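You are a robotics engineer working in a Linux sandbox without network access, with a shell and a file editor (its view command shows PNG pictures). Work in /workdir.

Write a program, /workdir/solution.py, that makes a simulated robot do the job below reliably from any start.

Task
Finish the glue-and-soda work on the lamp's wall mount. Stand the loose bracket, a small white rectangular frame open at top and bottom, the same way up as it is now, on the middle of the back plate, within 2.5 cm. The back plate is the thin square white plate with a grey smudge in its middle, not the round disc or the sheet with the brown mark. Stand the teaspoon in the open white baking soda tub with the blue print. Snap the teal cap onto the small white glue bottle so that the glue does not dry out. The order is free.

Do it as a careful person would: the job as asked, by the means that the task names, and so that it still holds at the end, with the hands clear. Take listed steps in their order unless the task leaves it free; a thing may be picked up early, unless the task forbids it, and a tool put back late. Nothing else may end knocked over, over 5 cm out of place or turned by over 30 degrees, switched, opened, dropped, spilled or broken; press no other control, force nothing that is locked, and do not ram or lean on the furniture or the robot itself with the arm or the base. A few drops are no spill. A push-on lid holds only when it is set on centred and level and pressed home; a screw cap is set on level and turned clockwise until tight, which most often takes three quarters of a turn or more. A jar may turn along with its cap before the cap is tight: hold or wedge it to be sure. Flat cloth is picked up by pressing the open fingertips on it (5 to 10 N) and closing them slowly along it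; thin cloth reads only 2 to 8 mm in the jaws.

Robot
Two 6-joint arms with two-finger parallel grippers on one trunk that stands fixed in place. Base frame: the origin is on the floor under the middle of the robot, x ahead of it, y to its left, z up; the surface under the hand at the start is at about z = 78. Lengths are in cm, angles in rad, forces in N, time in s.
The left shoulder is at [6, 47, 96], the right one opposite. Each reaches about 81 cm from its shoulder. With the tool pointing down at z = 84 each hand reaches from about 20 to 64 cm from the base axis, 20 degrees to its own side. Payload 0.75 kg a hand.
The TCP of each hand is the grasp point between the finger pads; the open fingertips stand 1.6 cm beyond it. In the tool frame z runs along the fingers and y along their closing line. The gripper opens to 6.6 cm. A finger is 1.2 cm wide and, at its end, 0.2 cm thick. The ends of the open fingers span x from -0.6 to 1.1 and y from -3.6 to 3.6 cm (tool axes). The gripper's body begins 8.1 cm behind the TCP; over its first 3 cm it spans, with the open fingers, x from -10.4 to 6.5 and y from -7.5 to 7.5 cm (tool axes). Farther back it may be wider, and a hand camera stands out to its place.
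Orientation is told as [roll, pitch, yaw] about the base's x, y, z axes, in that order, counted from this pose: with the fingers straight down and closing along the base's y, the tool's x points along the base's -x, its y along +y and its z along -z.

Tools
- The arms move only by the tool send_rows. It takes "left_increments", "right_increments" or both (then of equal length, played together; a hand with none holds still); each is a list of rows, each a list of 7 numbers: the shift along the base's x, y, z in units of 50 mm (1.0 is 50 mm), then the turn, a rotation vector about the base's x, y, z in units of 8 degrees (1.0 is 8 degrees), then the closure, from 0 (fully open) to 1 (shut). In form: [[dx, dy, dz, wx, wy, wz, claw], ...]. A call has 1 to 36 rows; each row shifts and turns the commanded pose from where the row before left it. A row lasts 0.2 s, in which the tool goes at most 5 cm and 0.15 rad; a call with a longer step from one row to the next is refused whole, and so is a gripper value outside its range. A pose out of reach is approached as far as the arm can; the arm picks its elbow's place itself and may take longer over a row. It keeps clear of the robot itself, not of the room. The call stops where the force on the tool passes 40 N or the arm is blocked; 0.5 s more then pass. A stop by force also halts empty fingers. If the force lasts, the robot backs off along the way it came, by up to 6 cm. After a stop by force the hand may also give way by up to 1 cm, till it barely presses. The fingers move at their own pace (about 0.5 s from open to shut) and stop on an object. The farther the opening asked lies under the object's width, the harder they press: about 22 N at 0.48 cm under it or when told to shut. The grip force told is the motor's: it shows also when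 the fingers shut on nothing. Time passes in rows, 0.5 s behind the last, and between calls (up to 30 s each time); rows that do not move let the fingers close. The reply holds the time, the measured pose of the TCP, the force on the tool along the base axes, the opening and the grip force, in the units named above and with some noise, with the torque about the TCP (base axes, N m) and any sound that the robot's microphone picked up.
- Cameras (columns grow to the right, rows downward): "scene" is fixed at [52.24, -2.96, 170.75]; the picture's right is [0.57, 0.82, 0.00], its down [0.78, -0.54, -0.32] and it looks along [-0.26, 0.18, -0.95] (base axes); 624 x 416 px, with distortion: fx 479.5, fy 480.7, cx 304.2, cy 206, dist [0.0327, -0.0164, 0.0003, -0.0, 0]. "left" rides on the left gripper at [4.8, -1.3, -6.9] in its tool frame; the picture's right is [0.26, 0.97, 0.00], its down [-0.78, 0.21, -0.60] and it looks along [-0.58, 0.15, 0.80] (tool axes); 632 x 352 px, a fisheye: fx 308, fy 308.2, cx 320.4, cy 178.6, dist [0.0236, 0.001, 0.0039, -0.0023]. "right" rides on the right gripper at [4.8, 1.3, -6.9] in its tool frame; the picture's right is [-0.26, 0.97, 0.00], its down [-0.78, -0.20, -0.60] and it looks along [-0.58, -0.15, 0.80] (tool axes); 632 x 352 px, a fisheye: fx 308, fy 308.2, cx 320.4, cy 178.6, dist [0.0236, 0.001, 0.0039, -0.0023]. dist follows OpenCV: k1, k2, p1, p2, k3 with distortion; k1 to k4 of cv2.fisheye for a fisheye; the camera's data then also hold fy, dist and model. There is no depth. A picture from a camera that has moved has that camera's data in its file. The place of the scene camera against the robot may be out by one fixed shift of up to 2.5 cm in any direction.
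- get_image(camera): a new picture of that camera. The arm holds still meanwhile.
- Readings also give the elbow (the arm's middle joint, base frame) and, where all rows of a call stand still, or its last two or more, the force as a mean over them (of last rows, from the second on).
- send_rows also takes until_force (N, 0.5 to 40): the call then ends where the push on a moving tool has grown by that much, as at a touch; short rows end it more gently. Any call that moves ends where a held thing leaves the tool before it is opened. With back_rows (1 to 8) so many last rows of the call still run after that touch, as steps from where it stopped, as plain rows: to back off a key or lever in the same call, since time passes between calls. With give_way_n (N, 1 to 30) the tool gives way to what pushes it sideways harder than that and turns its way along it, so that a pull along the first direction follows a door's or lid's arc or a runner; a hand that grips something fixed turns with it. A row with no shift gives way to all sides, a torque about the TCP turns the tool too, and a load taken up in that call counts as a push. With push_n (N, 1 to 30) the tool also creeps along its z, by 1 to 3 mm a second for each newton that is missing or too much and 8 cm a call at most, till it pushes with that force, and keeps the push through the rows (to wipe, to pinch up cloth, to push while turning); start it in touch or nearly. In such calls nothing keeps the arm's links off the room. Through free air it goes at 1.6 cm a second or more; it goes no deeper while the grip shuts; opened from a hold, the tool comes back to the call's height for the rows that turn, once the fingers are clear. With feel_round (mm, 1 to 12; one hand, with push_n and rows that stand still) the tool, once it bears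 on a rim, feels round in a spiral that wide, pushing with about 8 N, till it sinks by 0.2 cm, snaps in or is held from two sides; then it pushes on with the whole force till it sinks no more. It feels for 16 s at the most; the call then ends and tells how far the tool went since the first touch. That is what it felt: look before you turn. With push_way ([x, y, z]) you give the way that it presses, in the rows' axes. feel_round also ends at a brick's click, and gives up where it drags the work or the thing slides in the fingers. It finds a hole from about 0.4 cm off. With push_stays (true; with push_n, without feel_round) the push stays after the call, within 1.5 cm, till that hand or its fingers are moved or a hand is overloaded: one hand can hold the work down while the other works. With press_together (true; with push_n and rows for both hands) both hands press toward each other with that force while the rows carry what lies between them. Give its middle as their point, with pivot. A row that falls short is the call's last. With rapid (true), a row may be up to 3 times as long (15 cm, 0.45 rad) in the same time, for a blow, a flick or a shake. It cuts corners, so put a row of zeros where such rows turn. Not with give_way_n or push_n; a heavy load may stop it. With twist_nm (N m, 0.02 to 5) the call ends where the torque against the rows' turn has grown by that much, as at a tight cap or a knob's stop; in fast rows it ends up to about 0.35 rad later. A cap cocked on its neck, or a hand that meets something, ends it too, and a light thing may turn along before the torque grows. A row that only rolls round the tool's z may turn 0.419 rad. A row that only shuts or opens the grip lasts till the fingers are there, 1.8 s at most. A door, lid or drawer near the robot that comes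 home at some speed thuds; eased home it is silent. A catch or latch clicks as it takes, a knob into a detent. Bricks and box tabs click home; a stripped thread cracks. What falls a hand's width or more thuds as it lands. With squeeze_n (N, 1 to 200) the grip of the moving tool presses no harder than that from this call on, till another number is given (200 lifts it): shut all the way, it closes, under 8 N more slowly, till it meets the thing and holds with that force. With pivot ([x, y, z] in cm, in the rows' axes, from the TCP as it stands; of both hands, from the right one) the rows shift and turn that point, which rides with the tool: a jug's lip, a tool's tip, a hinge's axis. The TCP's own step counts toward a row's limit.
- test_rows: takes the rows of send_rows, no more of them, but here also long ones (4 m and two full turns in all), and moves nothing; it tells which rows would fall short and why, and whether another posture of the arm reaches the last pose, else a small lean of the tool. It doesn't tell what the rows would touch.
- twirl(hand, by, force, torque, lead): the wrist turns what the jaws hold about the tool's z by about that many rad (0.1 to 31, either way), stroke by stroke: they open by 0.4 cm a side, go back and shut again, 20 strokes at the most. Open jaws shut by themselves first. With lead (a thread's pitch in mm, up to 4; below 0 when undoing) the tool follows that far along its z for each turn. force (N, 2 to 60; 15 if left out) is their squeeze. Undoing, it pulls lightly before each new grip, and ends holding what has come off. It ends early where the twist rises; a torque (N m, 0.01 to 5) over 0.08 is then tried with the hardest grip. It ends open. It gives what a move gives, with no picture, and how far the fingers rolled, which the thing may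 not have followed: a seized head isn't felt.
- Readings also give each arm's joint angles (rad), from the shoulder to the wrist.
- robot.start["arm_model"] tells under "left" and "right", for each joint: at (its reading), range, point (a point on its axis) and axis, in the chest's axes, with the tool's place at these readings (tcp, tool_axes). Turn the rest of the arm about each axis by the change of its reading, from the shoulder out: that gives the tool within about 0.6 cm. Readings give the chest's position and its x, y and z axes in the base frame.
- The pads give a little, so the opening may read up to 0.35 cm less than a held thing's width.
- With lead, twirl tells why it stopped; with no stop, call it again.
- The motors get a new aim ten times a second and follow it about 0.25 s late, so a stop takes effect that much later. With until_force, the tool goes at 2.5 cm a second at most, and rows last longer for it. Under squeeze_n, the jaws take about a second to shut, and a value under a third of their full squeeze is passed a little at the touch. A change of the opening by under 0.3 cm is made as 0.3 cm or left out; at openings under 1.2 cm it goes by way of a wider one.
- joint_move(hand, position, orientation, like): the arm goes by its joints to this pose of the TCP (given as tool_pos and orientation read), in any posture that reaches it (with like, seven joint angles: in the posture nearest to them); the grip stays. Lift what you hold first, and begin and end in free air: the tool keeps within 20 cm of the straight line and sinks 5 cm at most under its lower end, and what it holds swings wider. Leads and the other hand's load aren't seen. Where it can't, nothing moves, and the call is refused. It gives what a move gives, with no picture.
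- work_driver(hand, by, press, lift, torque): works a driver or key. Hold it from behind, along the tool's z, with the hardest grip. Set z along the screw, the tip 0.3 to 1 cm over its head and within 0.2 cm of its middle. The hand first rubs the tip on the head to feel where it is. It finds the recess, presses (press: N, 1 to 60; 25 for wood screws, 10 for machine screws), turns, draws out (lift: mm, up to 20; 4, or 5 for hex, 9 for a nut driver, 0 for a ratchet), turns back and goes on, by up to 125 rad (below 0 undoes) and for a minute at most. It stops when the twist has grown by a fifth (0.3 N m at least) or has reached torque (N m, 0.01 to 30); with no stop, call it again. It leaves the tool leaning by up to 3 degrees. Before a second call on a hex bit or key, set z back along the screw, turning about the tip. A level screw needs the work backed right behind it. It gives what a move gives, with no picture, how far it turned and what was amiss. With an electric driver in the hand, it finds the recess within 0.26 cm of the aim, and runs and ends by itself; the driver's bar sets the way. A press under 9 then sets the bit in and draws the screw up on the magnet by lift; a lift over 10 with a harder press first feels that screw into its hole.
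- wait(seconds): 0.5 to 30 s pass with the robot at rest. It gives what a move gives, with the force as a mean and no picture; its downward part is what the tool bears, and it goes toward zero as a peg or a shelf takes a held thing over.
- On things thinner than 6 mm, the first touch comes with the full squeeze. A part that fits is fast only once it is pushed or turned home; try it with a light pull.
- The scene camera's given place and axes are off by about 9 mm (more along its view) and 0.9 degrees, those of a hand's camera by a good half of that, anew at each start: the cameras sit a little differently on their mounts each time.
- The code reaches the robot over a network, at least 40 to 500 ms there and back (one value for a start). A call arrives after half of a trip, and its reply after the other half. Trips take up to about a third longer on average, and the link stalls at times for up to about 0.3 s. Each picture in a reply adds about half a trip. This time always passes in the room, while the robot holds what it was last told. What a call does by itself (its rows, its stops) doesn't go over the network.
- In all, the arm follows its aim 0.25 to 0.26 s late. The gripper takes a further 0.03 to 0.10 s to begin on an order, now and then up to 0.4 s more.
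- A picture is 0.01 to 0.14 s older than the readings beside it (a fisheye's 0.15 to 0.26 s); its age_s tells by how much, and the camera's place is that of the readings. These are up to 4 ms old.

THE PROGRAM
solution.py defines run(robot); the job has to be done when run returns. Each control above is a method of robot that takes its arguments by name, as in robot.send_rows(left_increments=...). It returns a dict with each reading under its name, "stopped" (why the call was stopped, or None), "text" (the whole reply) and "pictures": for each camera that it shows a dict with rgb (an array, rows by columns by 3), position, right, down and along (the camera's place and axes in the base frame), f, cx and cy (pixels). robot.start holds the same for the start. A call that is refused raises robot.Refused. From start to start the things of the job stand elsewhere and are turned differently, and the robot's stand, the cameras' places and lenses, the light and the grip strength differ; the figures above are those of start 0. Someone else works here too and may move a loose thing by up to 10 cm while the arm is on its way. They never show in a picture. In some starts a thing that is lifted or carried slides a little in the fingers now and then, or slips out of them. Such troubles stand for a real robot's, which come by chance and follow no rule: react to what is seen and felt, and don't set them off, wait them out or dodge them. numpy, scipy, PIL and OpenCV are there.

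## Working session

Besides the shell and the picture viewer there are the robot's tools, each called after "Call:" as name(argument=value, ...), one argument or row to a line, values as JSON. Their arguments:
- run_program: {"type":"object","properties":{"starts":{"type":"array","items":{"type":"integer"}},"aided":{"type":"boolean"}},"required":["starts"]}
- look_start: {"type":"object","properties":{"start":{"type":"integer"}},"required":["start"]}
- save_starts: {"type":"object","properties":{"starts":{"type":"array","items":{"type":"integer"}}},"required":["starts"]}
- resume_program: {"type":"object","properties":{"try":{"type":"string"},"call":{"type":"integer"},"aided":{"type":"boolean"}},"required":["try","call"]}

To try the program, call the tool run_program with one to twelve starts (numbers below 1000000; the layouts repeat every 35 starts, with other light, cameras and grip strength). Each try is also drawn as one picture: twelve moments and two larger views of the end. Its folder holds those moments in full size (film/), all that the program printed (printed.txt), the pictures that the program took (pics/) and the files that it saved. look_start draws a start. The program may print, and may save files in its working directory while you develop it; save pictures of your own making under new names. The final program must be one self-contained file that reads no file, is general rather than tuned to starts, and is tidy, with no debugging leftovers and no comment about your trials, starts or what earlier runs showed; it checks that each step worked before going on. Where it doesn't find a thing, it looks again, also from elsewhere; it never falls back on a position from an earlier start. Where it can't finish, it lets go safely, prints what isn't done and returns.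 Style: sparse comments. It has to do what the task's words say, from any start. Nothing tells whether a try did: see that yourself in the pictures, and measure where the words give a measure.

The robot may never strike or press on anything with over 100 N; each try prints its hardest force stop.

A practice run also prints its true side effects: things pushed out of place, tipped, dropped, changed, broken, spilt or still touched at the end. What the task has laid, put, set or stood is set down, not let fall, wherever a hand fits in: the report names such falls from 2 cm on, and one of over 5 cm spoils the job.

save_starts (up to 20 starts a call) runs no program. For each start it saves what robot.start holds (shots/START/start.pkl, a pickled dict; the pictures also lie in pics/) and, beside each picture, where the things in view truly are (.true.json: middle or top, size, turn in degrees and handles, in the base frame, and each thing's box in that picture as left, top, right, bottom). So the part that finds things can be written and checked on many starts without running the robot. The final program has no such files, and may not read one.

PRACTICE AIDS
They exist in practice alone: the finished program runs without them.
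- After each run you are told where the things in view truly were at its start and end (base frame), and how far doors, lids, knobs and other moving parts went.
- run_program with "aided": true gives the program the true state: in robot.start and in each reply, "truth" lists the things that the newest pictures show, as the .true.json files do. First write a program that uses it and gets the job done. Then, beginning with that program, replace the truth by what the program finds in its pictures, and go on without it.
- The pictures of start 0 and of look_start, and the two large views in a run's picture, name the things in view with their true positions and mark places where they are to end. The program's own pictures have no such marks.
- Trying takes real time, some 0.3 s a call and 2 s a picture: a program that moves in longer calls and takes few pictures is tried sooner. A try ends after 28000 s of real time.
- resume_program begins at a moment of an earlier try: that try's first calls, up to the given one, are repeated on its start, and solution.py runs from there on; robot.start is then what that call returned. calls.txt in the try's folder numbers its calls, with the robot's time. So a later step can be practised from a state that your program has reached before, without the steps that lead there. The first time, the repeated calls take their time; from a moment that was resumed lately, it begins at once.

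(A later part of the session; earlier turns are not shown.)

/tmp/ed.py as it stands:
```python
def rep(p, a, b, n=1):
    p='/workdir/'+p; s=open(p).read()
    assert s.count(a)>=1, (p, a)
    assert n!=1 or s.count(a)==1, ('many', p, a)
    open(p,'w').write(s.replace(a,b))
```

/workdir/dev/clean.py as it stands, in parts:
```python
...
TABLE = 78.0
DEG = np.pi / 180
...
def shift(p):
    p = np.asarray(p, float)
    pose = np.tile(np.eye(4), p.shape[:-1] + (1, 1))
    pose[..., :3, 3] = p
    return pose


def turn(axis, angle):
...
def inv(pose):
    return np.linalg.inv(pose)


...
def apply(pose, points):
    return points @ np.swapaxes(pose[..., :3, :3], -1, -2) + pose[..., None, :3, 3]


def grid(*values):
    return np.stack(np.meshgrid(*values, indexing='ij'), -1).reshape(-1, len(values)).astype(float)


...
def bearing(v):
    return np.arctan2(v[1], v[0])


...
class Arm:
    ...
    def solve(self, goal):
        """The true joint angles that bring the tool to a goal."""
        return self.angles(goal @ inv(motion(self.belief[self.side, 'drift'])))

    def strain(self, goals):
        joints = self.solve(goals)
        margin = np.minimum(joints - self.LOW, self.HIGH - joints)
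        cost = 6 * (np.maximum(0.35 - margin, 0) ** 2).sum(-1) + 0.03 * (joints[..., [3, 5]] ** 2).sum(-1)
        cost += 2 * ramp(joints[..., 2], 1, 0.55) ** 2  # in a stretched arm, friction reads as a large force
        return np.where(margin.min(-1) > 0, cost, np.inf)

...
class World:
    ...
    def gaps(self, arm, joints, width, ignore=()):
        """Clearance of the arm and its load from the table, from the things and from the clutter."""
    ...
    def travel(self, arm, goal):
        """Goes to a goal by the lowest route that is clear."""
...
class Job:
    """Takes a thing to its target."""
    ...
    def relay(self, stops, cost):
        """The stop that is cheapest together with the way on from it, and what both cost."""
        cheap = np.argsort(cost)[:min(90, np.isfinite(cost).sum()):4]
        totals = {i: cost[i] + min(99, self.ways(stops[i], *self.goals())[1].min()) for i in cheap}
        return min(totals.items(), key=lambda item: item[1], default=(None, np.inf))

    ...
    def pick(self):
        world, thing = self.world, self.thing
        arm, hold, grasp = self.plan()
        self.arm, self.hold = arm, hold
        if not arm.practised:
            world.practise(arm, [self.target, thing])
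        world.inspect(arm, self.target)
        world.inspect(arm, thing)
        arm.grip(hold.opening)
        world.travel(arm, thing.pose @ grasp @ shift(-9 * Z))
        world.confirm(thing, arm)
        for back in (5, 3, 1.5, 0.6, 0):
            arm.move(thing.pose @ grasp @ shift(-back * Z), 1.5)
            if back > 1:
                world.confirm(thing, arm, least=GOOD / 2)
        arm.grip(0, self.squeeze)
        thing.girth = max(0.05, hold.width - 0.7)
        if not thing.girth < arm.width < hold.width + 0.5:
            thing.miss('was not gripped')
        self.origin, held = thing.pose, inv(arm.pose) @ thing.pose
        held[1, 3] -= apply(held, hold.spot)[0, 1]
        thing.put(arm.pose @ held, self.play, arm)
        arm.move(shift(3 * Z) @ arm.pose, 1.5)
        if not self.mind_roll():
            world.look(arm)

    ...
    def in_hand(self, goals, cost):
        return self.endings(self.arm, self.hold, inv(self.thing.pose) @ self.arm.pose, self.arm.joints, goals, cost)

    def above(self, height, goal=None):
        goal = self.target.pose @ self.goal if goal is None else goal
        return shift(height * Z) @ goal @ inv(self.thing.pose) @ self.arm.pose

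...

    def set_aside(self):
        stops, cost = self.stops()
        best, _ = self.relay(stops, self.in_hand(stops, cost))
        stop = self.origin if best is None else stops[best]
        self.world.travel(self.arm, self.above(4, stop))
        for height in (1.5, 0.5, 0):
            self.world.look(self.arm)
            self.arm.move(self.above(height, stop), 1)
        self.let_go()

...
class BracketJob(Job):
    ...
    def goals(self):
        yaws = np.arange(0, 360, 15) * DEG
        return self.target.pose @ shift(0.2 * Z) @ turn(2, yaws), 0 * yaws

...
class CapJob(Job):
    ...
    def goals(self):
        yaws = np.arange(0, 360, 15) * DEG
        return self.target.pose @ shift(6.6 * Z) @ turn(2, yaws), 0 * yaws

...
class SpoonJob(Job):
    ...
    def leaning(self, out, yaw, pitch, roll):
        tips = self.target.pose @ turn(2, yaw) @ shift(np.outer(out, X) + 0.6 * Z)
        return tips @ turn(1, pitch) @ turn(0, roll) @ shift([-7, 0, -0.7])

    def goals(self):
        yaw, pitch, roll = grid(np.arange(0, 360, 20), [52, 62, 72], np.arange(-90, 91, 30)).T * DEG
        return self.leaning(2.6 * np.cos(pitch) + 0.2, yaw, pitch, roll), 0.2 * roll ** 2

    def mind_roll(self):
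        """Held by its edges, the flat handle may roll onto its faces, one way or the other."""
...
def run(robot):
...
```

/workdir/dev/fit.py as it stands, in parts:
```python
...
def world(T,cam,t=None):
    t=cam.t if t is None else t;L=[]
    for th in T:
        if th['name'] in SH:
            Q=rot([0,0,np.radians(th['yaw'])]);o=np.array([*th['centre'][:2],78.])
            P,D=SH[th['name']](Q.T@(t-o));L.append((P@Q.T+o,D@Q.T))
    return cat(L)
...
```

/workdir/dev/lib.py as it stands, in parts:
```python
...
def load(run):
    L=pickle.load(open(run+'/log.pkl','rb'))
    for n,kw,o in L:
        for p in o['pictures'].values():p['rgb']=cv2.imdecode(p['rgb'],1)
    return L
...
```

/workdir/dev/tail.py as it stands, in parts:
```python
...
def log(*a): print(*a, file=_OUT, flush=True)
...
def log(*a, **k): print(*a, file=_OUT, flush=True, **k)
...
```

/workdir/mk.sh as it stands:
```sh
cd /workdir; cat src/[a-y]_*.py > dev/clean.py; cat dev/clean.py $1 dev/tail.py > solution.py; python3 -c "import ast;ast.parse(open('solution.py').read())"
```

Call:
run_program(
  starts=[199,200,201,202,203,204,205,206,207,208,209],
  aided=true,
)

```text
start 199: the program ran to its end; ended at 341 s after 163 calls; force stops 0; side effects: none; picture: runs/024_start199/film.png
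truly, at the start (base frame, cm): bracket box middle [33.1, 19.6, 80.0], turned -90.0 degrees; back plate middle [45.6, 14.4, 78.1], turned 26.0 degrees; teaspoon middle [37.2, -22.4, 78.7], turned 8.0 degrees; soda tub middle [48.8, -12.7, 81.5], turned -110.0 degrees; instant glue bottle middle [28.1, -14.5, 82.3], turned -63.0 degrees; glue cap middle [33.0, 0.0, 79.4], turned -90.0 degrees; pipe lamp body middle [60.8, 16.0, 83.6], turned -114.0 degrees; small powder cup middle [62.3, 2.8, 79.6], turned -90.0 degrees; marked pipe middle [57.0, 43.0, 84.8], turned -90.0 degrees
truly, at the end (base frame, cm): bracket box middle [45.7, 14.4, 80.2], turned 176.0 degrees; back plate middle [45.6, 14.4, 78.1], turned 25.0 degrees; teaspoon middle [48.5, -10.0, 83.7], turned -82.0 degrees; soda tub middle [48.8, -12.7, 81.5], turned -110.0 degrees; instant glue bottle middle [28.2, -14.4, 82.3], turned -63.0 degrees; marked pipe middle [57.0, 43.0, 84.8], turned -90.0 degrees; pipe cradle middle [57.0, 43.0, 79.8], turned -90.0 degrees; paper sheet middle [60.5, -50.0, 78.0], its own corners [[49.7, -35.3, 78.0], [50.3, -65.0, 78.0], [71.3, -64.7, 78.0], [70.7, -35.0, 78.0]], 100% lying open; glue cap middle [28.2, -14.4, 86.0], turned -60.0 degrees; pencil middle [58.7, -68.5, 78.4], turned 4.0 degrees; drawing compass middle [58.2, -73.5, 78.6], turned 0.0 degrees
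truly, parts that move: kitchen scale tare button slides from 0 (shut) to 2 (open) mm: -0 at the start, -0 to -0 on the way, -0 at the end
done: stand the bracket on the back plate
done: snap the cap onto the glue bottle
done: stand the teaspoon in the soda tub

start 200: the program ran to its end; ended at 377 s after 217 calls; force stops 0; side effects: none; picture: runs/024_start200/film.png
truly, at the start (base frame, cm): bracket box middle [29.1, 6.1, 80.0], turned -90.0 degrees; back plate middle [40.2, 21.4, 78.1], turned 79.0 degrees; teaspoon middle [46.6, -21.6, 78.7], turned 58.0 degrees; soda tub middle [50.8, -6.9, 81.5], turned 118.0 degrees; instant glue bottle middle [39.7, 3.2, 82.3], turned 135.0 degrees; glue cap middle [33.0, 0.0, 79.4], turned -90.0 degrees; small powder cup middle [62.3, 2.8, 79.6], turned -90.0 degrees; pipe lamp body middle [60.8, 16.0, 83.6], turned -114.0 degrees
truly, at the end (base frame, cm): bracket box middle [40.3, 21.3, 80.2], turned -86.0 degrees; back plate middle [40.2, 21.4, 78.1], turned 79.0 degrees; teaspoon middle [53.4, -5.8, 83.8], turned -165.0 degrees; soda tub middle [50.9, -6.9, 81.5], turned 118.0 degrees; instant glue bottle middle [39.6, 3.1, 82.3], turned 135.0 degrees; marked pipe middle [57.0, 43.0, 84.8], turned -90.0 degrees; top disc middle [55.0, 60.0, 78.1], turned -90.0 degrees; pipe cradle middle [57.0, 43.0, 79.8], turned -90.0 degrees; paper sheet middle [60.5, -50.0, 78.0], its own corners [[49.7, -35.3, 78.0], [50.3, -65.0, 78.0], [71.3, -64.7, 78.0], [70.7, -35.0, 78.0]], 100% lying open; pencil middle [58.7, -68.5, 78.4], turned 4.0 degrees; drawing compass middle [58.2, -73.5, 78.6], turned 0.0 degrees
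stand the teaspoon in the soda tub: the spoon slipped out of the fingers
stand the teaspoon in the soda tub: the spoon slipped out of the fingers
done: stand the bracket on the back plate
done: snap the cap onto the glue bottle
done: stand the teaspoon in the soda tub

start 201: the program ran to its end; ended at 288 s after 166 calls; force stops 0; side effects: none; picture: runs/024_start201/film.png
truly, at the start (base frame, cm): bracket box middle [33.5, 18.8, 80.0], turned -90.0 degrees; back plate middle [45.0, 25.0, 78.1], turned -17.0 degrees; teaspoon middle [46.6, -20.8, 78.7], turned 0.0 degrees; soda tub middle [42.0, 4.3, 81.5], turned -5.0 degrees; instant glue bottle middle [32.2, -1.2, 82.3], turned -74.0 degrees; glue cap middle [33.0, 5.0, 79.4], turned -90.0 degrees; pipe lamp body middle [60.8, 21.0, 83.6], turned -114.0 degrees; marked pipe middle [57.0, 48.0, 84.8], turned -90.0 degrees; small powder cup middle [62.3, 7.8, 79.6], turned -90.0 degrees; pipe cradle middle [57.0, 48.0, 79.8], turned -90.0 degrees
truly, at the end (base frame, cm): bracket box middle [45.1, 24.9, 80.2], turned -91.0 degrees; back plate middle [45.0, 25.0, 78.1], turned -17.0 degrees; teaspoon middle [42.6, 7.2, 83.9], turned -100.0 degrees; soda tub middle [42.0, 4.4, 81.5], turned -5.0 degrees; instant glue bottle middle [32.3, -1.3, 82.3], turned -74.0 degrees; marked pipe middle [57.0, 48.0, 84.8], turned -90.0 degrees; pipe cradle middle [57.0, 48.0, 79.8], turned -90.0 degrees; top disc middle [55.0, 65.0, 78.1], turned -90.0 degrees; pencil middle [58.6, -63.5, 78.4], turned 4.0 degrees; drawing compass middle [58.1, -68.5, 78.6], turned 0.0 degrees; paper sheet middle [60.5, -45.0, 78.0], its own corners [[49.7, -30.3, 78.0], [50.2, -60.0, 78.0], [71.2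, -59.7, 78.0], [70.7, -30.0, 78.0]], 100% lying open; compass leg middle [59.6, -70.9, 78.6], turned to 12.0 degrees (shut 0.0, open 75.0)
truly, parts that move: compass leg turns from 0 (shut) to 75 (open) degrees: 12 at the start, 12 to 12 on the way, 12 at the end; test lamp switch turns from -12 (shut) to 12 (open) degrees: -12 at the start, -12 to -12 on the way, -12 at the end; kitchen scale tare button slides from 0 (shut) to 2 (open) mm: -0 at the start, -0 to -0 on the way, -0 at the end
done: stand the bracket on the back plate
done: snap the cap onto the glue bottle
done: stand the teaspoon in the soda tub

start 202: the program ran to its end; ended at 291 s after 163 calls; force stops 0; side effects: none; picture: runs/024_start202/film.png
truly, at the start (base frame, cm): bracket box middle [41.5, 26.7, 80.0], turned -90.0 degrees; back plate middle [51.9, 28.2, 78.1], turned 6.0 degrees; teaspoon middle [47.5, -19.5, 78.7], turned 51.0 degrees; soda tub middle [51.1, 12.7, 81.5], turned -111.0 degrees; instant glue bottle middle [32.5, 12.5, 82.3], turned 82.0 degrees; glue cap middle [38.0, 10.0, 79.4], turned -90.0 degrees
truly, at the end (base frame, cm): bracket box middle [51.9, 28.2, 80.2], turned -114.0 degrees; back plate middle [51.9, 28.2, 78.1], turned 6.0 degrees; teaspoon middle [53.6, 11.2, 83.9], turned 144.0 degrees; soda tub middle [51.1, 12.7, 81.5], turned -111.0 degrees; instant glue bottle middle [32.5, 12.5, 82.3], turned 82.0 degrees; marked pipe middle [62.0, 53.0, 84.8], turned -90.0 degrees; pipe cradle middle [62.0, 53.0, 79.8], turned -90.0 degrees; drawing compass middle [63.2, -63.5, 78.6], turned 0.0 degrees; pencil middle [63.7, -58.5, 78.4], turned 4.0 degrees; glue cap middle [32.5, 12.5, 86.0], turned -97.0 degrees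; top disc middle [60.0, 70.0, 78.1], turned -90.0 degrees
truly, parts that move: test lamp switch turns from -12 (shut) to 12 (open) degrees: -12 at the start, -12 to -12 on the way, -12 at the end
done: stand the bracket on the back plate
done: snap the cap onto the glue bottle
done: stand the teaspoon in the soda tub

start 203: the program ran to its end; ended at 443 s after 229 calls; force stops 16, the hardest at 40 N; side effects: spoon is still touched; picture: runs/024_start203/film.png
truly, at the start (base frame, cm): bracket box middle [33.4, 23.0, 80.0], turned -90.0 degrees; back plate middle [46.7, 7.1, 78.1], turned 164.0 degrees; teaspoon middle [51.9, -18.6, 78.7], turned -171.0 degrees; soda tub middle [49.8, -10.1, 81.5], turned -93.0 degrees; instant glue bottle middle [28.1, -14.9, 82.3], turned -53.0 degrees; glue cap middle [33.0, 5.0, 79.4], turned -90.0 degrees; pipe lamp body middle [60.8, 21.0, 83.6], turned -114.0 degrees; small powder cup middle [62.3, 7.8, 79.6], turned -90.0 degrees
truly, at the end (base frame, cm): bracket box middle [46.8, 7.0, 80.2], turned 0.0 degrees; back plate middle [46.7, 7.1, 78.1], turned 164.0 degrees; teaspoon middle [31.0, -40.1, 102.7], turned -142.0 degrees; soda tub middle [49.8, -10.1, 81.5], turned -93.0 degrees; instant glue bottle middle [28.1, -14.9, 82.3], turned -54.0 degrees; glue cap middle [28.1, -14.9, 86.0], turned -111.0 degrees; marked pipe middle [57.0, 48.0, 84.8], turned -90.0 degrees; pipe cradle middle [57.0, 48.0, 79.8], turned -90.0 degrees; paper sheet middle [60.5, -45.0, 78.0], its own corners [[49.7, -30.3, 78.0], [50.3, -60.0, 78.0], [71.3, -59.7, 78.0], [70.7, -30.0, 78.0]], 100% lying open; top disc middle [55.0, 65.0, 78.1], turned -90.0 degrees; pencil middle [58.7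, -63.5, 78.4], turned 4.0 degrees
truly, parts that move: compass leg turns from 0 (shut) to 75 (open) degrees: 12 at the start, 12 to 12 on the way, 12 at the end
e force on the tool passed its limit at 40 N (the readings are from after the stop); the commanded pose is now the measured one
stand the teaspoon in the soda tub: the right arm was stopped: stopped in row 3 (right hand): the force on the tool passed its limit at 40 N (the readings are from after the stop); the commanded pose is now the measured one
stand the teaspoon in the soda tub: the right arm was stopped: stopped in row 2 (right hand): the force on the tool passed its limit at 40 N (the readings are from after the stop); the commanded pose is now the measured one
stand the teaspoon in the soda tub: the right arm was stopped: stopped in row 20 (right hand): the force on the tool passed its limit at 40 N (the readings are from after the stop); the commanded pose is now the measured one
stand the teaspoon in the soda tub: the right arm was stopped: stopped in row 13 (right hand): the force on the tool passed its limit at 40 N (the readings are from after the stop); the commanded pose is now the measured one
stand the teaspoon in the soda tub: the right arm was stopped: stopped in row 13 (right hand): the force on the tool passed its limit at 40 N (the readings are from after the stop); the commanded pose is now the measured one
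stand the teaspoon in the soda tub: the right arm was stopped: stopped in row 13 (right hand): the force on the tool passed its limit at 40 N (the readings are from after the stop); the commanded pose is now the measured one
stand the teaspoon in the soda tub: the right arm was stopped: stopped in row 13 (right hand): the force on the tool passed its limit at 40 N (the readings are from after the stop); the commanded pose is now the measured one
stand the teaspoon in the soda tub: the right arm was stopped: stopped in row 3 (right hand): the force on the tool passed its limit at 40 N (the readings are from after the stop); the commanded pose is now the measured one
stand the teaspoon in the soda tub: the right arm was stopped: stopped in row 8 (right hand): the force on the tool passed its limit at 40 N (the readings are from after the stop); the commanded pose is now the measured one
stand the teaspoon in the soda tub: the right arm was stopped: stopped in row 3 (right hand): the force on the tool passed its limit at 40 N (the readings are from after the stop); the commanded pose is now the measured one
done: stand the bracket on the back plate
done: snap the cap onto the glue bottle
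NOT DONE: stand the teaspoon in the soda tub

start 204: the program ran to its end; ended at 275 s after 166 calls; force stops 0; side effects: none; picture: runs/024_start204/film.png
truly, at the start (base frame, cm): bracket box middle [29.3, 29.4, 80.0], turned -90.0 degrees; back plate middle [43.0, 15.8, 78.1], turned -99.0 degrees; teaspoon middle [48.7, -13.7, 78.7], turned -82.0 degrees; soda tub middle [59.6, -3.1, 81.5], turned 60.0 degrees; instant glue bottle middle [37.7, -6.6, 82.3], turned 51.0 degrees; glue cap middle [33.0, 5.0, 79.4], turned -90.0 degrees; pipe lamp body middle [60.8, 21.0, 83.6], turned -114.0 degrees; small powder cup middle [62.3, 7.8, 79.6], turned -90.0 degrees; marked pipe middle [57.0, 48.0, 84.8], turned -90.0 degrees; pipe cradle middle [57.0, 48.0, 79.8], turned -90.0 degrees
truly, at the end (base frame, cm): bracket box middle [43.2, 15.6, 80.2], turned -83.0 degrees; back plate middle [43.0, 15.8, 78.1], turned -99.0 degrees; teaspoon middle [60.8, -1.1, 83.5], turned -122.0 degrees; soda tub middle [59.6, -3.1, 81.5], turned 61.0 degrees; instant glue bottle middle [37.6, -6.7, 82.3], turned 51.0 degrees; marked pipe middle [57.0, 48.0, 84.8], turned -90.0 degrees; pipe cradle middle [57.0, 48.0, 79.8], turned -90.0 degrees; top disc middle [55.0, 65.0, 78.1], turned -90.0 degrees; pencil middle [58.7, -63.5, 78.4], turned 4.0 degrees; drawing compass middle [58.2, -68.5, 78.6], turned 0.0 degrees; paper sheet middle [60.5, -45.0, 78.0], its own corners [[49.7, -30.3, 78.0], [50.3, -60.0, 78.0], [71.3, -59.7, 78.0], [70.7, -30.0, 78.0]], 100% lying open; compass leg middle [59.6, -70.9, 78.6], turned to 12.0 degrees (shut 0.0, open 75.0)
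truly, parts that move: compass leg turns from 0 (shut) to 75 (open) degrees: 12 at the start, 12 to 12 on the way, 12 at the end; kitchen scale tare button slides from 0 (shut) to 2 (open) mm: -0 at the start, -0 to -0 on the way, -0 at the end; test lamp switch turns from -12 (shut) to 12 (open) degrees: -12 at the start, -12 to -12 on the way, -12 at the end
done: stand the bracket on the back plate
done: snap the cap onto the glue bottle
done: stand the teaspoon in the soda tub

start 205: the program ran to its end; ended at 300 s after 171 calls; force stops 0; side effects: none; picture: runs/024_start205/film.png
truly, at the start (base frame, cm): bracket box middle [33.9, 30.6, 80.0], turned -90.0 degrees; back plate middle [45.8, 23.7, 78.1], turned -149.0 degrees; teaspoon middle [47.0, -16.8, 78.7], turned 157.0 degrees; soda tub middle [39.3, 6.1, 81.5], turned 92.0 degrees; instant glue bottle middle [42.3, -5.1, 82.3], turned -66.0 degrees; glue cap middle [33.0, 5.0, 79.4], turned -90.0 degrees; pipe lamp body middle [60.8, 21.0, 83.6], turned -114.0 degrees; small powder cup middle [62.3, 7.8, 79.6], turned -90.0 degrees
truly, at the end (base frame, cm): bracket box middle [45.9, 23.6, 80.2], turned -44.0 degrees; back plate middle [45.8, 23.7, 78.1], turned -149.0 degrees; teaspoon middle [41.7, 6.8, 83.6], turned -160.0 degrees; soda tub middle [39.3, 6.1, 81.5], turned 92.0 degrees; instant glue bottle middle [42.4, -5.0, 82.3], turned -65.0 degrees; marked pipe middle [57.0, 48.0, 84.8], turned -90.0 degrees; pipe cradle middle [57.0, 48.0, 79.8], turned -90.0 degrees; top disc middle [55.0, 65.0, 78.1], turned -90.0 degrees; pencil middle [58.6, -63.5, 78.4], turned 4.0 degrees; drawing compass middle [58.1, -68.5, 78.6], turned 0.0 degrees; paper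 sheet middle [60.5, -45.0, 78.0], its own corners [[49.7, -30.3, 78.0], [50.2, -60.0, 78.0], [71.2, -59.7, 78.0], [70.7, -30.0, 78.0]], 100% lying open
truly, parts that move: compass leg turns from 0 (shut) to 75 (open) degrees: 12 at the start, 12 to 12 on the way, 12 at the end; test lamp switch turns from -12 (shut) to 12 (open) degrees: -12 at the start, -12 to -12 on the way, -12 at the end; kitchen scale tare button slides from 0 (shut) to 2 (open) mm: -0 at the start, -0 to -0 on the way, -0 at the end
done: stand the bracket on the back plate
done: snap the cap onto the glue bottle
done: stand the teaspoon in the soda tub

start 206: the program ran to its end; ended at 410 s after 206 calls; force stops 0; side effects: none; picture: runs/024_start206/film.png
truly, at the start (base frame, cm): bracket box middle [47.4, 5.6, 80.0], turned -90.0 degrees; back plate middle [42.0, 25.0, 78.1], turned -158.0 degrees; teaspoon middle [55.7, -17.5, 78.7], turned -14.0 degrees; soda tub middle [51.4, -5.0, 81.5], turned -90.0 degrees; instant glue bottle middle [33.3, -4.8, 82.3], turned 6.0 degrees; glue cap middle [38.0, 0.0, 79.4], turned -90.0 degrees; pipe lamp body middle [65.8, 16.0, 83.6], turned -114.0 degrees; small powder cup middle [67.3, 2.8, 79.6], turned -90.0 degrees
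truly, at the end (base frame, cm): bracket box middle [42.2, 25.0, 80.2], turned 7.0 degrees; back plate middle [42.0, 25.0, 78.1], turned -158.0 degrees; teaspoon middle [51.7, -2.3, 83.7], turned -101.0 degrees; soda tub middle [51.4, -5.0, 81.5], turned -90.0 degrees; instant glue bottle middle [33.4, -5.0, 82.3], turned 6.0 degrees; marked pipe middle [62.0, 43.0, 84.8], turned -90.0 degrees; top disc middle [60.0, 60.0, 78.1], turned -90.0 degrees
truly, parts that move: kitchen scale tare button slides from 0 (shut) to 2 (open) mm: -0 at the start, -0 to -0 on the way, -0 at the end
stand the bracket on the back plate: the bracket is not where it was expected
stand the teaspoon in the soda tub: the spoon slipped out of the fingers
done: stand the bracket on the back plate
done: snap the cap onto the glue bottle
done: stand the teaspoon in the soda tub

start 207: the program ran to its end; ended at 267 s after 164 calls; force stops 0; side effects: none; picture: runs/024_start207/film.png
truly, at the start (base frame, cm): bracket box middle [31.7, 6.8, 80.0], turned -90.0 degrees; back plate middle [48.2, 27.9, 78.1], turned 109.0 degrees; teaspoon middle [48.8, -12.9, 78.7], turned 128.0 degrees; soda tub middle [53.1, 1.3, 81.5], turned -67.0 degrees; instant glue bottle middle [42.9, -3.6, 82.3], turned -16.0 degrees; glue cap middle [38.0, 5.0, 79.4], turned -90.0 degrees; pipe lamp body middle [65.8, 21.0, 83.6], turned -114.0 degrees; small powder cup middle [67.3, 7.8, 79.6], turned -90.0 degrees; marked pipe middle [62.0, 48.0, 84.8], turned -90.0 degrees
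truly, at the end (base frame, cm): bracket box middle [48.3, 27.8, 80.2], turned -42.0 degrees; back plate middle [48.2, 27.9, 78.1], turned 109.0 degrees; teaspoon middle [53.5, 4.0, 83.7], turned -102.0 degrees; soda tub middle [53.1, 1.4, 81.5], turned -67.0 degrees; instant glue bottle middle [42.8, -3.6, 82.3], turned -16.0 degrees; marked pipe middle [62.0, 48.0, 84.8], turned -90.0 degrees; pipe cradle middle [62.0, 48.0, 79.8], turned -90.0 degrees; top disc middle [60.0, 65.0, 78.1], turned -90.0 degrees
done: stand the bracket on the back plate
done: snap the cap onto the glue bottle
done: stand the teaspoon in the soda tub

start 208: the program ran to its end; ended at 270 s after 163 calls; force stops 0; side effects: none; picture: runs/024_start208/film.png
truly, at the start (base frame, cm): bracket box middle [38.5, -0.9, 80.0], turned -90.0 degrees; back plate middle [44.7, 10.3, 78.1], turned 87.0 degrees; teaspoon middle [38.6, -35.2, 78.7], turned -94.0 degrees; soda tub middle [54.0, -11.1, 81.5], turned -93.0 degrees; instant glue bottle middle [40.0, -18.2, 82.3], turned 176.0 degrees; glue cap middle [33.0, 0.0, 79.4], turned -90.0 degrees; pipe lamp body middle [60.8, 16.0, 83.6], turned -114.0 degrees; small powder cup middle [62.3, 2.8, 79.6], turned -90.0 degrees
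truly, at the end (base frame, cm): bracket box middle [44.7, 10.4, 80.2], turned -93.0 degrees; back plate middle [44.7, 10.3, 78.1], turned 87.0 degrees; teaspoon middle [54.6, -8.3, 83.8], turned -94.0 degrees; soda tub middle [54.0, -11.1, 81.5], turned -93.0 degrees; instant glue bottle middle [40.0, -18.2, 82.3], turned 176.0 degrees; marked pipe middle [57.0, 43.0, 84.8], turned -90.0 degrees; pipe cradle middle [57.0, 43.0, 79.8], turned -90.0 degrees; glue cap middle [40.0, -18.2, 86.0], turned -107.0 degrees; paper sheet middle [60.5, -50.0, 78.0], its own corners [[49.7, -35.3, 78.0], [50.2, -65.0, 78.0], [71.2, -64.7, 78.0], [70.7, -35.0, 78.0]], 100% lying open; pencil middle [58.6, -68.5, 78.4], turned 4.0 degrees; drawing compass middle [58.1, -73.5, 78.6], turned 0.0 degrees
done: stand the bracket on the back plate
done: snap the cap onto the glue bottle
done: stand the teaspoon in the soda tub

start 209: the program ran to its end; ended at 376 s after 191 calls; force stops 0; side effects: none; picture: runs/024_start209/film.png
truly, at the start (base frame, cm): bracket box middle [33.5, 25.8, 80.0], turned -90.0 degrees; back plate middle [42.2, 15.1, 78.1], turned -163.0 degrees; teaspoon middle [43.8, -7.5, 78.7], turned -78.0 degrees; soda tub middle [63.8, 3.1, 81.5], turned 97.0 degrees; instant glue bottle middle [37.0, -0.7, 82.3], turned -158.0 degrees; glue cap middle [33.0, 10.0, 79.4], turned -90.0 degrees; pipe lamp body middle [60.8, 26.0, 83.6], turned -114.0 degrees; small powder cup middle [62.3, 12.8, 79.6], turned -90.0 degrees; marked pipe middle [57.0, 53.0, 84.8], turned -90.0 degrees
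truly, at the end (base frame, cm): bracket box middle [42.4, 15.0, 80.2], turned -147.0 degrees; back plate middle [42.2, 15.1, 78.1], turned -163.0 degrees; teaspoon middle [63.9, 0.5, 83.7], turned 82.0 degrees; soda tub middle [63.8, 3.1, 81.5], turned 97.0 degrees; instant glue bottle middle [37.0, -0.7, 82.3], turned -158.0 degrees; marked pipe middle [57.0, 53.0, 84.8], turned -90.0 degrees; pipe cradle middle [57.0, 53.0, 79.8], turned -90.0 degrees; drawing compass middle [58.1, -63.5, 78.6], turned 0.0 degrees; pencil middle [58.6, -58.5, 78.4], turned 4.0 degrees; top disc middle [55.0, 70.0, 78.1], turned -90.0 degrees; compass leg middle [59.6, -65.9, 78.6], turned to 12.0 degrees (shut 0.0, open 75.0); paper sheet middle [60.5, -40.0, 78.0], its own corners [[49.7, -25.3, 78.0], [50.2, -55.0, 78.0], [71.2, -54.7, 78.0], [70.7, -25.0, 78.0]], 100% lying open
truly, parts that move: compass leg turns from 0 (shut) to 75 (open) degrees: 12 at the start, 12 to 12 on the way, 12 at the end; test lamp switch turns from -12 (shut) to 12 (open) degrees: -12 at the start, -12 to -12 on the way, -12 at the end; kitchen scale tare button slides from 0 (shut) to 2 (open) mm: -0 at the start, -0 to -0 on the way, -0 at the end
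stand the teaspoon in the soda tub: the spoon has to be taken anew
done: stand the bracket on the back plate
done: snap the cap onto the glue bottle
done: stand the teaspoon in the soda tub
```

```bash
cd /workdir && sed -n '/PLAN spoon/,$p' runs/024_start203/out.txt | grep -E 'PLAN|SETBACK|^#[0-9]+ r |AIM|RELAY|ROLL' | sed 's/  */ /g; s/stopped in row/ROW/; s/(right hand).*measured one//' | grep -v SETBACK | cut -c1-150 | sed -n '1p;12,62p'
```

```text
PLAN spoon right hold 5 [0.48 1.03 0.98 0.22 1.08 0.22] tool z [-0.03 0.2 -0.98] x [-0.99 -0.16 0. ]
#125 r n=5 [ 52.68 -18.22 82.03] w 0.22 F [-3.5 -1.5 -9.2] err [-0.29 -0.29 -0.65] 1.7
#126 r n=0 [ 52.73 -18.19 82.14] w 0.22 F [ 0.8 0. -7.9] 
ROLLED 0.22
#128 r n=24 [ 54.05 -19.26 85.65] w 0.22 F [-5.5 -2. 21.8] err [ 0.91 -0.03 2.96] 3.5
#130 r n=8 [ 54.11 -19.32 85.7 ] w 0.22 F [ 7.3 0.2 -0.8] ROW 3  
#131 r n=0 [ 54.09 -19.31 85.69] w 0.22 F [ 6.7 0. -1.5] 
#132 r n=6 [ 54.42 -19.27 92.87] w 0.22 F [ 7.6 2.4 -8.2] err [ 0.32 0.02 -0.02] 0.9
#133 r n=11 [ 37.54 -36.3 94.29] w 0.22 F [ 5.8 -0.2 4.3] err [ 0.07 -0.08 1.45] 1.9
#135 r n=14 [ 53.9 -19.05 85.69] w 0.22 F [2.7 1.3 0.8] ROW 15  
#136 r n=0 [ 53.86 -19.04 85.68] w 0.22 F [1.2 0.4 0.7] 
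#137 r n=6 [ 53.86 -19.06 92.93] w 0.22 F [ 18.8 2.6 -10. ] err [ 0.01 -0.02 0.07] 0.7
#138 r n=11 [ 33.26 -31.17 94.34] w 0.22 F [5.1 0.8 5.2] err [ 0.18 -0.12 1.42] 1.5
#140 r n=12 [ 53.89 -19.18 85.66] w 0.22 F [ 9.2 0.2 -1.5] ROW 13  
#141 r n=0 [ 53.86 -19.17 85.65] w 0.22 F [ 6.6 0.1 -1.5] 
#142 r n=6 [ 53.94 -19.05 93.05] w 0.22 F [ 19.2 0.6 -10.5] err [0.09 0.12 0.16] 1.3
#143 r n=11 [ 33.24 -31.15 94.41] w 0.22 F [ 6. -0.2 5.2] err [ 0.08 -0.1 1.36] 1.0
#145 r n=12 [ 53.85 -19.33 85.68] w 0.22 F [ 7.6 0.2 -0.9] ROW 13  
#146 r n=0 [ 53.81 -19.31 85.67] w 0.22 F [ 7.8 0.7 -0.9] 
#147 r n=6 [ 53.95 -19.31 92.92] w 0.22 F [ 20.4 2.3 -10.8] err [ 0.14 -0. 0.08] 1.0
#148 r n=11 [ 33.3 -31.34 94.2 ] w 0.22 F [1.8 1. 5.5] err [ 0.13 -0.02 1.28] 1.5
#150 r n=12 [ 53.3 -19.31 85.39] w 0.22 F [ 9. 1.7 -1.7] ROW 13  
#151 r n=0 [ 53.28 -19.3 85.39] w 0.22 F [ 7.7 2. -1.6] 
#152 r n=6 [ 53.11 -19.35 92.55] w 0.22 F [ 9.3 2.2 -9.2] err [-0.17 -0.06 -0.08] 0.6
#153 r n=7 [ 53.61 -19.25 85.75] w 0.22 F [-21.6 -6.9 26. ] err [ 0.51 -0.23 3.11] 3.2
#155 r n=8 [ 53.73 -19.28 85.77] w 0.22 F [0.4 0.1 1.1] ROW 3  
#156 r n=0 [ 53.72 -19.29 85.78] w 0.22 F [-1.5 0. 0. ] 
#157 r n=6 [ 53.97 -19.31 93.02] w 0.22 F [ 19.1 2.1 -11. ] err [ 0.23 -0.03 0.16] 0.4
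#158 r n=7 [ 53.45 -19.13 85.64] w 0.22 F [-13.8 -4.1 24.8] err [ 0.35 -0.11 3. ] 3.1
#160 r n=8 [ 53.66 -19.21 85.73] w 0.22 F [12.3 0.6 -3.2] ROW 3  
#161 r n=0 [ 53.65 -19.2 85.75] w 0.22 F [ 0.5 0.9 -0.9] 
#162 r n=6 [ 53.89 -19.17 92.98] w 0.22 F [ 17. 2. -10.8] err [0.23 0.02 0.16] 0.4
#163 r n=7 [ 53.34 -19.21 85.66] w 0.22 F [-22.5 -7.9 28.4] err [ 0.25 -0.19 3.02] 2.6
#165 r n=8 [ 53.45 -19.27 85.75] w 0.22 F [11.9 1.6 -2.8] ROW 2  
#166 r n=0 [ 53.42 -19.27 85.75] w 0.22 F [11.3 1.5 -2.3] 
#167 r n=6 [ 53.51 -19.25 92.9 ] w 0.22 F [20.6 2.9 -9.7] err [0.06 0.01 0.09] 0.6
#168 r n=11 [ 32.93 -31.35 94.23] w 0.22 F [5.8 0. 5.9] err [ 0.17 -0.12 1.35] 1.4
#171 r n=9 [ 32.75 -55.21 94.16] w 0.22 F [-7.7 11. 4. ] err [-0.19 0.14 -0.06] 1.1
#175 r n=23 [ 28.37 -17.69 102.33] w 0.22 F [ 1.5 0.2 -7.3] err [ 0.24 -0.3 -0.26] 1.8
#177 r n=10 [ 25.82 -15.95 102.6 ] w 0.22 F [ 4.5 5. -3.6] err [-0.15 0.27 -0.01] 1.0
#179 r n=8 [ 32.14 -39.07 103.07] w 0.22 F [14.1 4.5 4.7] err [0.15 0.08 0.49] 0.7
#181 r n=19 [ 53.5 -19.23 85.66] w 0.22 F [ 1.4 -0.9 0.6] ROW 20  
#182 r n=0 [ 53.49 -19.23 85.67] w 0.22 F [ 4.1 0.2 -0.2] 
#183 r n=6 [ 53.73 -19.18 92.69] w 0.22 F [ 19.7 1.9 -10.4] err [ 0.24 0.05 -0.17] 1.0
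#184 r n=11 [ 32.91 -31.14 94.09] w 0.22 F [5.7 0.8 6.1] err [-0.04 0.04 1.4 ] 1.4
#186 r n=12 [ 53.81 -19.09 85.58] w 0.22 F [6.8 0.8 0.5] ROW 13  
#187 r n=0 [ 53.77 -19.07 85.56] w 0.22 F [ 6.2 0.4 -2.2] 
#188 r n=6 [ 53.98 -19.06 92.85] w 0.22 F [ 20.5 2.1 -10.9] err [0.21 0.01 0.07] 0.9
#189 r n=11 [ 33.22 -31.1 94.27] w 0.22 F [3.7 0.3 5.2] err [ 0.03 -0.04 1.42] 1.5
#191 r n=12 [ 53.84 -19.28 85.61] w 0.22 F [11. 0.2 -2.6] ROW 13  
#192 r n=0 [ 53.82 -19.29 85.6 ] w 0.22 F [ 8.5 0.8 -1.1] 
#193 r n=6 [ 54.02 -19.22 92.7 ] w 0.22 F [ 17.9 0.9 -10.6] err [ 0.2 0.06 -0.11] 1.1
```

View /workdir/runs/024_start203/film.png

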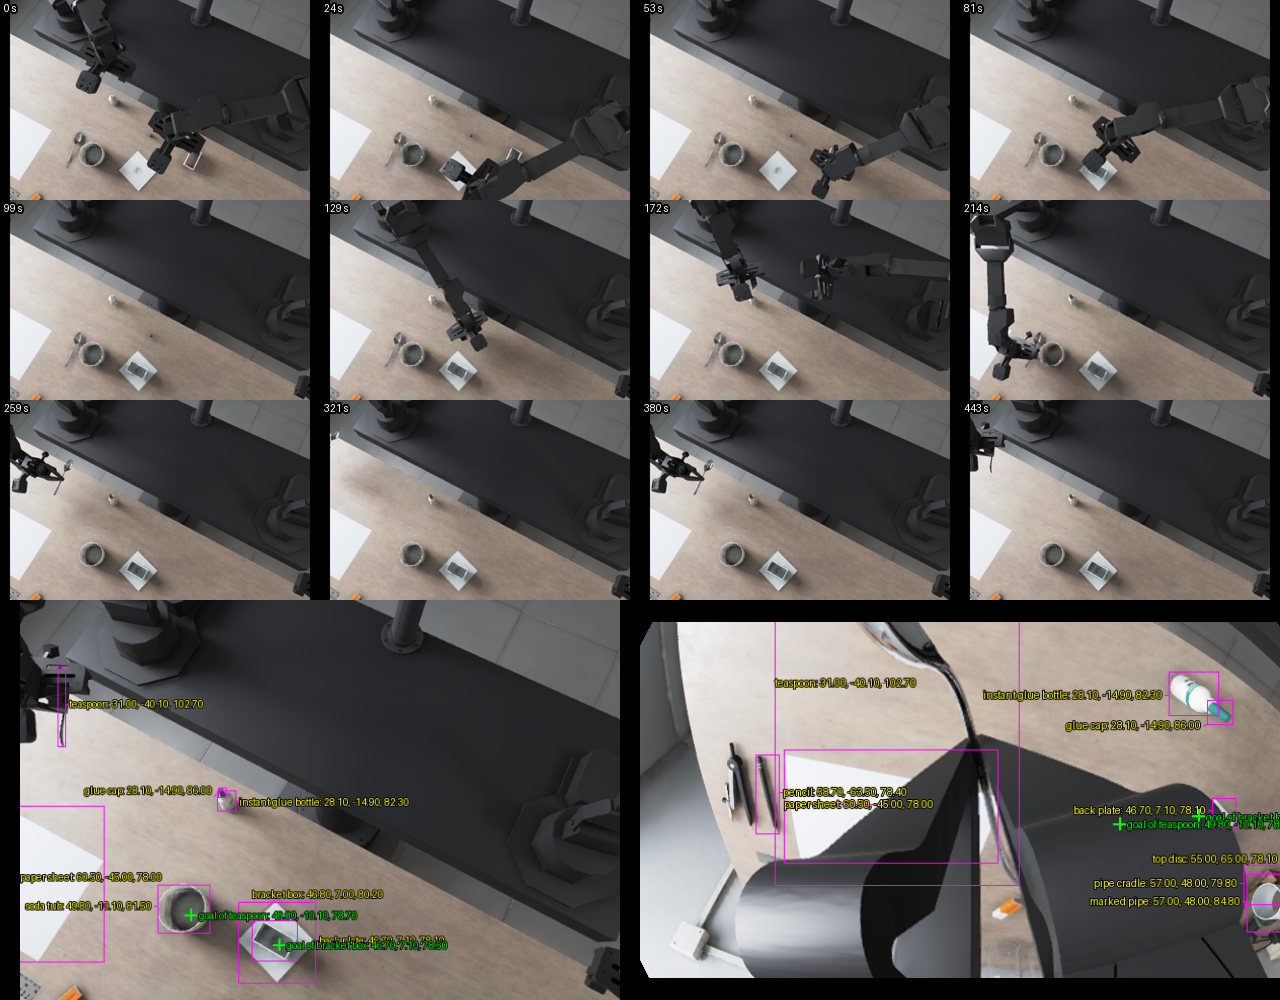

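```bash
cd /workdir && cat > dev/replay.py <<'EOF'
import pickle, cv2, numpy as np, sys, importlib.util
class Stop(BaseException): pass
class Fake:
    class Refused(Exception): pass
    def __init__(s, run, upto):
        s.L = pickle.load(open(run + '/log.pkl', 'rb')); s.n = 0; s.upto = upto; s.start = s.get(0)
    def get(s, n):
        o = dict(s.L[n][2]); o['pictures'] = {c: {**p, 'rgb': cv2.imdecode(p['rgb'], 1)} for c, p in o['pictures'].items()}; return o
    def __getattr__(s, name):
        def call(**kw):
            s.n += 1
            if s.n > s.upto: raise Stop
            assert s.L[s.n][0] == name, (s.n, name)
            return s.get(s.n)
        return call
def state(run, upto, out):
    sys.path.insert(0, '/workdir/dev'); import clean as C
    R = Fake(run, upto); keep = []
    init = C.Job.__init__
    C.Job.__init__ = lambda j, w: (keep.append(j), init(j, w))[1]
    try: C.run(R)
    except Stop: pass
    w = keep[0].world; w.robot = None
    for a in w.arms: a.robot = None
    pickle.dump(keep, open(out, 'wb'))
if __name__ == '__main__': state(sys.argv[1], int(sys.argv[2]), sys.argv[3])
EOF
python3 dev/replay.py runs/024_start203 127 /tmp/s203.pkl; sed -n '/PLAN spoon/,$p' runs/024_start203/out.txt | grep -A9 '^#124' | sed 's/  */ /g' | cut -c1-150; sed -n '/PLAN spoon/,$p' runs/024_start209/out.txt | grep -E 'PLAN|SETBACK|RELAY|ROLL|AIM'| sed 's/  */ /g' | cut -c1-150
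cat > /tmp/t.py <<'EOF'
import sys,pickle; sys.path.insert(0,'/workdir/dev')
from clean import *
np.set_printoptions(precision=2,suppress=True,linewidth=200)
j=pickle.load(open('/tmp/s203.pkl','rb'))[2];w=j.world;a=j.arm
grasp=inv(j.thing.pose)@a.pose;print(grasp)
G,c=j.goals();T=G@grasp
s=a.strain(T);s2=a.strain(shift(8*Z)@T);ok=np.isfinite(s+s2);print(ok.sum(),len(ok))
f,h,so=w.gaps(a,a.solve(T[ok]),j.hold.opening,[j.thing])
P=grid(np.arange(0, 360, 20), [52, 62, 72], np.arange(-90, 91, 30))[ok]
i=np.argsort(-np.minimum(f,h))[:8];print(np.c_[P,f,h,so,s[ok],T[ok][:,2,2]][i])
EOF
python3 /tmp/t.py
```

```text
#124 r n=0 [ 52.96 -17.95 79.67] w 0.22 F [4.1 1.8 4.5] 
#125 r n=5 [ 52.68 -18.22 82.03] w 0.22 F [-3.5 -1.5 -9.2] err [-0.29 -0.29 -0.65] 1.7
#126 r n=0 [ 52.73 -18.19 82.14] w 0.22 F [ 0.8 0. -7.9] 
SEEK spoon False 1 0.03 [ 51.47 -18.43 81.24] [51.8, -18.9, 81.7]
ROLLED 0.22
#128 r n=24 [ 54.05 -19.26 85.65] w 0.22 F [-5.5 -2. 21.8] err [ 0.91 -0.03 2.96] 3.5
#129 LOOK right +tub 0.63/0.6/1 -spoH -0.01/0.3/3
 held spoon est [ 52.88 -18.3 85.81] tilt 2.3 true [53.0, -19.0, 85.8] 3 | relerr [-0.03 0.44 0.07] true [ 3.2 -8.9 4.3] tgt tilt 0
#130 r n=8 [ 54.11 -19.32 85.7 ] w 0.22 F [ 7.3 0.2 -0.8] stopped in row 3 (right hand): the force on the tool passed its limit at 40 N (the readings 
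SETBACK #130 the right arm was stopped: stopped in row 3 (right hand): the force on the tool passed its limit at 40 N (the readings are from after the
PLAN spoon right hold 1 [ 0.66 0.97 1.18 0.64 0.86 -1.52] tool z [-0.11 0.49 -0.87] x [ 0.18 -0.85 -0.5 ]
RELAY spoon [45. -4. 78.] -90 8.1
SETBACK #133 the spoon has to be taken anew
PLAN spoon left hold 0 [-0.78 1.14 0.84 -0.5 0.85 1.07] tool z [-0.01 -0.5 -0.87] x [ 0.01 0.87 -0.5 ]
AIM spoon [-0.78 1.14 0.84 1.23 0.4 2.06] tool z [ 0.82 -0.29 -0.49] x [ 0.32 -0.47 0.82]
[[ 0.95 -0.24 -0.22 -1.09]
 [-0.22  0.04 -0.98  1.17]
 [ 0.24  0.97 -0.02  0.63]
 [ 0.    0.    0.    1.  ]]
66 378
[[160.    72.    90.     1.83   0.32   1.25   0.42  -0.09]
 [300.    62.    90.     3.32   0.32   5.08   1.53  -0.26]
 [160.    62.    90.     3.32   0.3    3.91   0.3   -0.26]
 [140.    62.    90.     3.32   0.3     inf   2.83  -0.26]
 [260.    62.    90.     3.32   0.3    4.47   0.25  -0.26]
 [260.    72.    90.     1.83   0.3    1.95   0.29  -0.09]
 [240.    62.    90.     3.32   0.28    inf   0.38  -0.26]
 [220.    52.    60.     2.54   0.27   4.75   0.22  -0.35]]
```

```bash
cd /workdir && python3 - <<'EOF'
import sys; sys.path.insert(0,'/tmp')
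from ed import rep
rep('src/f_jobs.py', """        self.origin, held = thing.pose, inv(arm.pose) @ thing.pose
""", """        self.origin, held = arm.pose, inv(arm.pose) @ thing.pose
""")
rep('src/f_jobs.py', """    def set_aside(self):
        stops, cost = self.stops()
        best, _ = self.relay(stops, self.in_hand(stops, cost))
        stop = self.origin if best is None else stops[best]
        self.world.travel(self.arm, self.above(4, stop))
""", """    def resting_place(self):
        \"\"\"A free place for the held thing, on its usual side or else as it is held; failing that, where it was taken.\"\"\"
        back = self.origin @ inv(self.arm.pose) @ self.thing.pose
        back[2, 3] += max(0, TABLE - apply(back, self.thing.shape.hull)[:, 2].min())
        as_held = inv(shift([*back[:2, 3], TABLE]) @ turn(2, bearing(back[:, 0]))) @ back
        stops, cost = self.stops()
        for rest in (np.eye(4), as_held):
            best, _ = self.relay(stops, self.in_hand(stops @ rest, cost))
            if best is not None:
                return stops[best] @ rest
        return back

    def set_aside(self):
        stop = self.resting_place()
        self.world.travel(self.arm, self.above(4, stop))
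""")
rep('src/f_jobs.py', """        yaw, pitch, roll = grid(np.arange(0, 360, 20), [52, 62, 72], np.arange(-90, 91, 30)).T * DEG
        return self.leaning(2.6 * np.cos(pitch) + 0.2, yaw, pitch, roll), 0.2 * roll ** 2
""", """        yaw, pitch, roll = grid(np.arange(0, 360, 20), [52, 62, 72], np.arange(-90, 91, 30)).T * DEG
        goals, cost = self.leaning(2.6 * np.cos(pitch) + 0.2, yaw, pitch, roll), 0.2 * roll ** 2
        return np.vstack([goals, shift(1.2 * Z) @ goals]), np.r_[cost, cost + 4]
""")
EOF
sh mk.sh; python3 dev/replay.py runs/024_start203 127 /tmp/s203.pkl; cat > /tmp/t.py <<'EOF'
import sys,pickle,time; sys.path.insert(0,'/workdir/dev')
from clean import *
np.set_printoptions(precision=2,suppress=True,linewidth=200)
j=pickle.load(open('/tmp/s203.pkl','rb'))[2];w=j.world;a=j.arm
c=j.in_hand(*j.goals());print(np.isfinite(c).sum(),c.min(),c.argmin())
t=time.time();s=j.resting_place();print(time.time()-t);print(s);T=j.above(0,s);print(T,w.gaps(a,a.solve(T)[None],1.8,[j.thing]), apply(s,j.thing.shape.hull)[:,2].min())
EOF
python3 /tmp/t.py; awk 'length>120{print FILENAME": "FNR": "length}' src/*.py
```

```text
21 7.3354603803235605 685
57.66312026977539
[[ -0.     0.22  -0.98  45.  ]
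 [ -0.99   0.15   0.03 -28.  ]
 [  0.15   0.96   0.22  79.4 ]
 [  0.     0.     0.     1.  ]]
[[ -0.28  -0.94  -0.2   44.64]
 [ -0.96   0.28   0.07 -26.73]
 [ -0.01   0.21  -0.98  80.5 ]
 [  0.     0.     0.     1.  ]] (array([7.98]), array([5.59]), array([2.23])) 78.0
src/f_jobs.py: 150: 121
```

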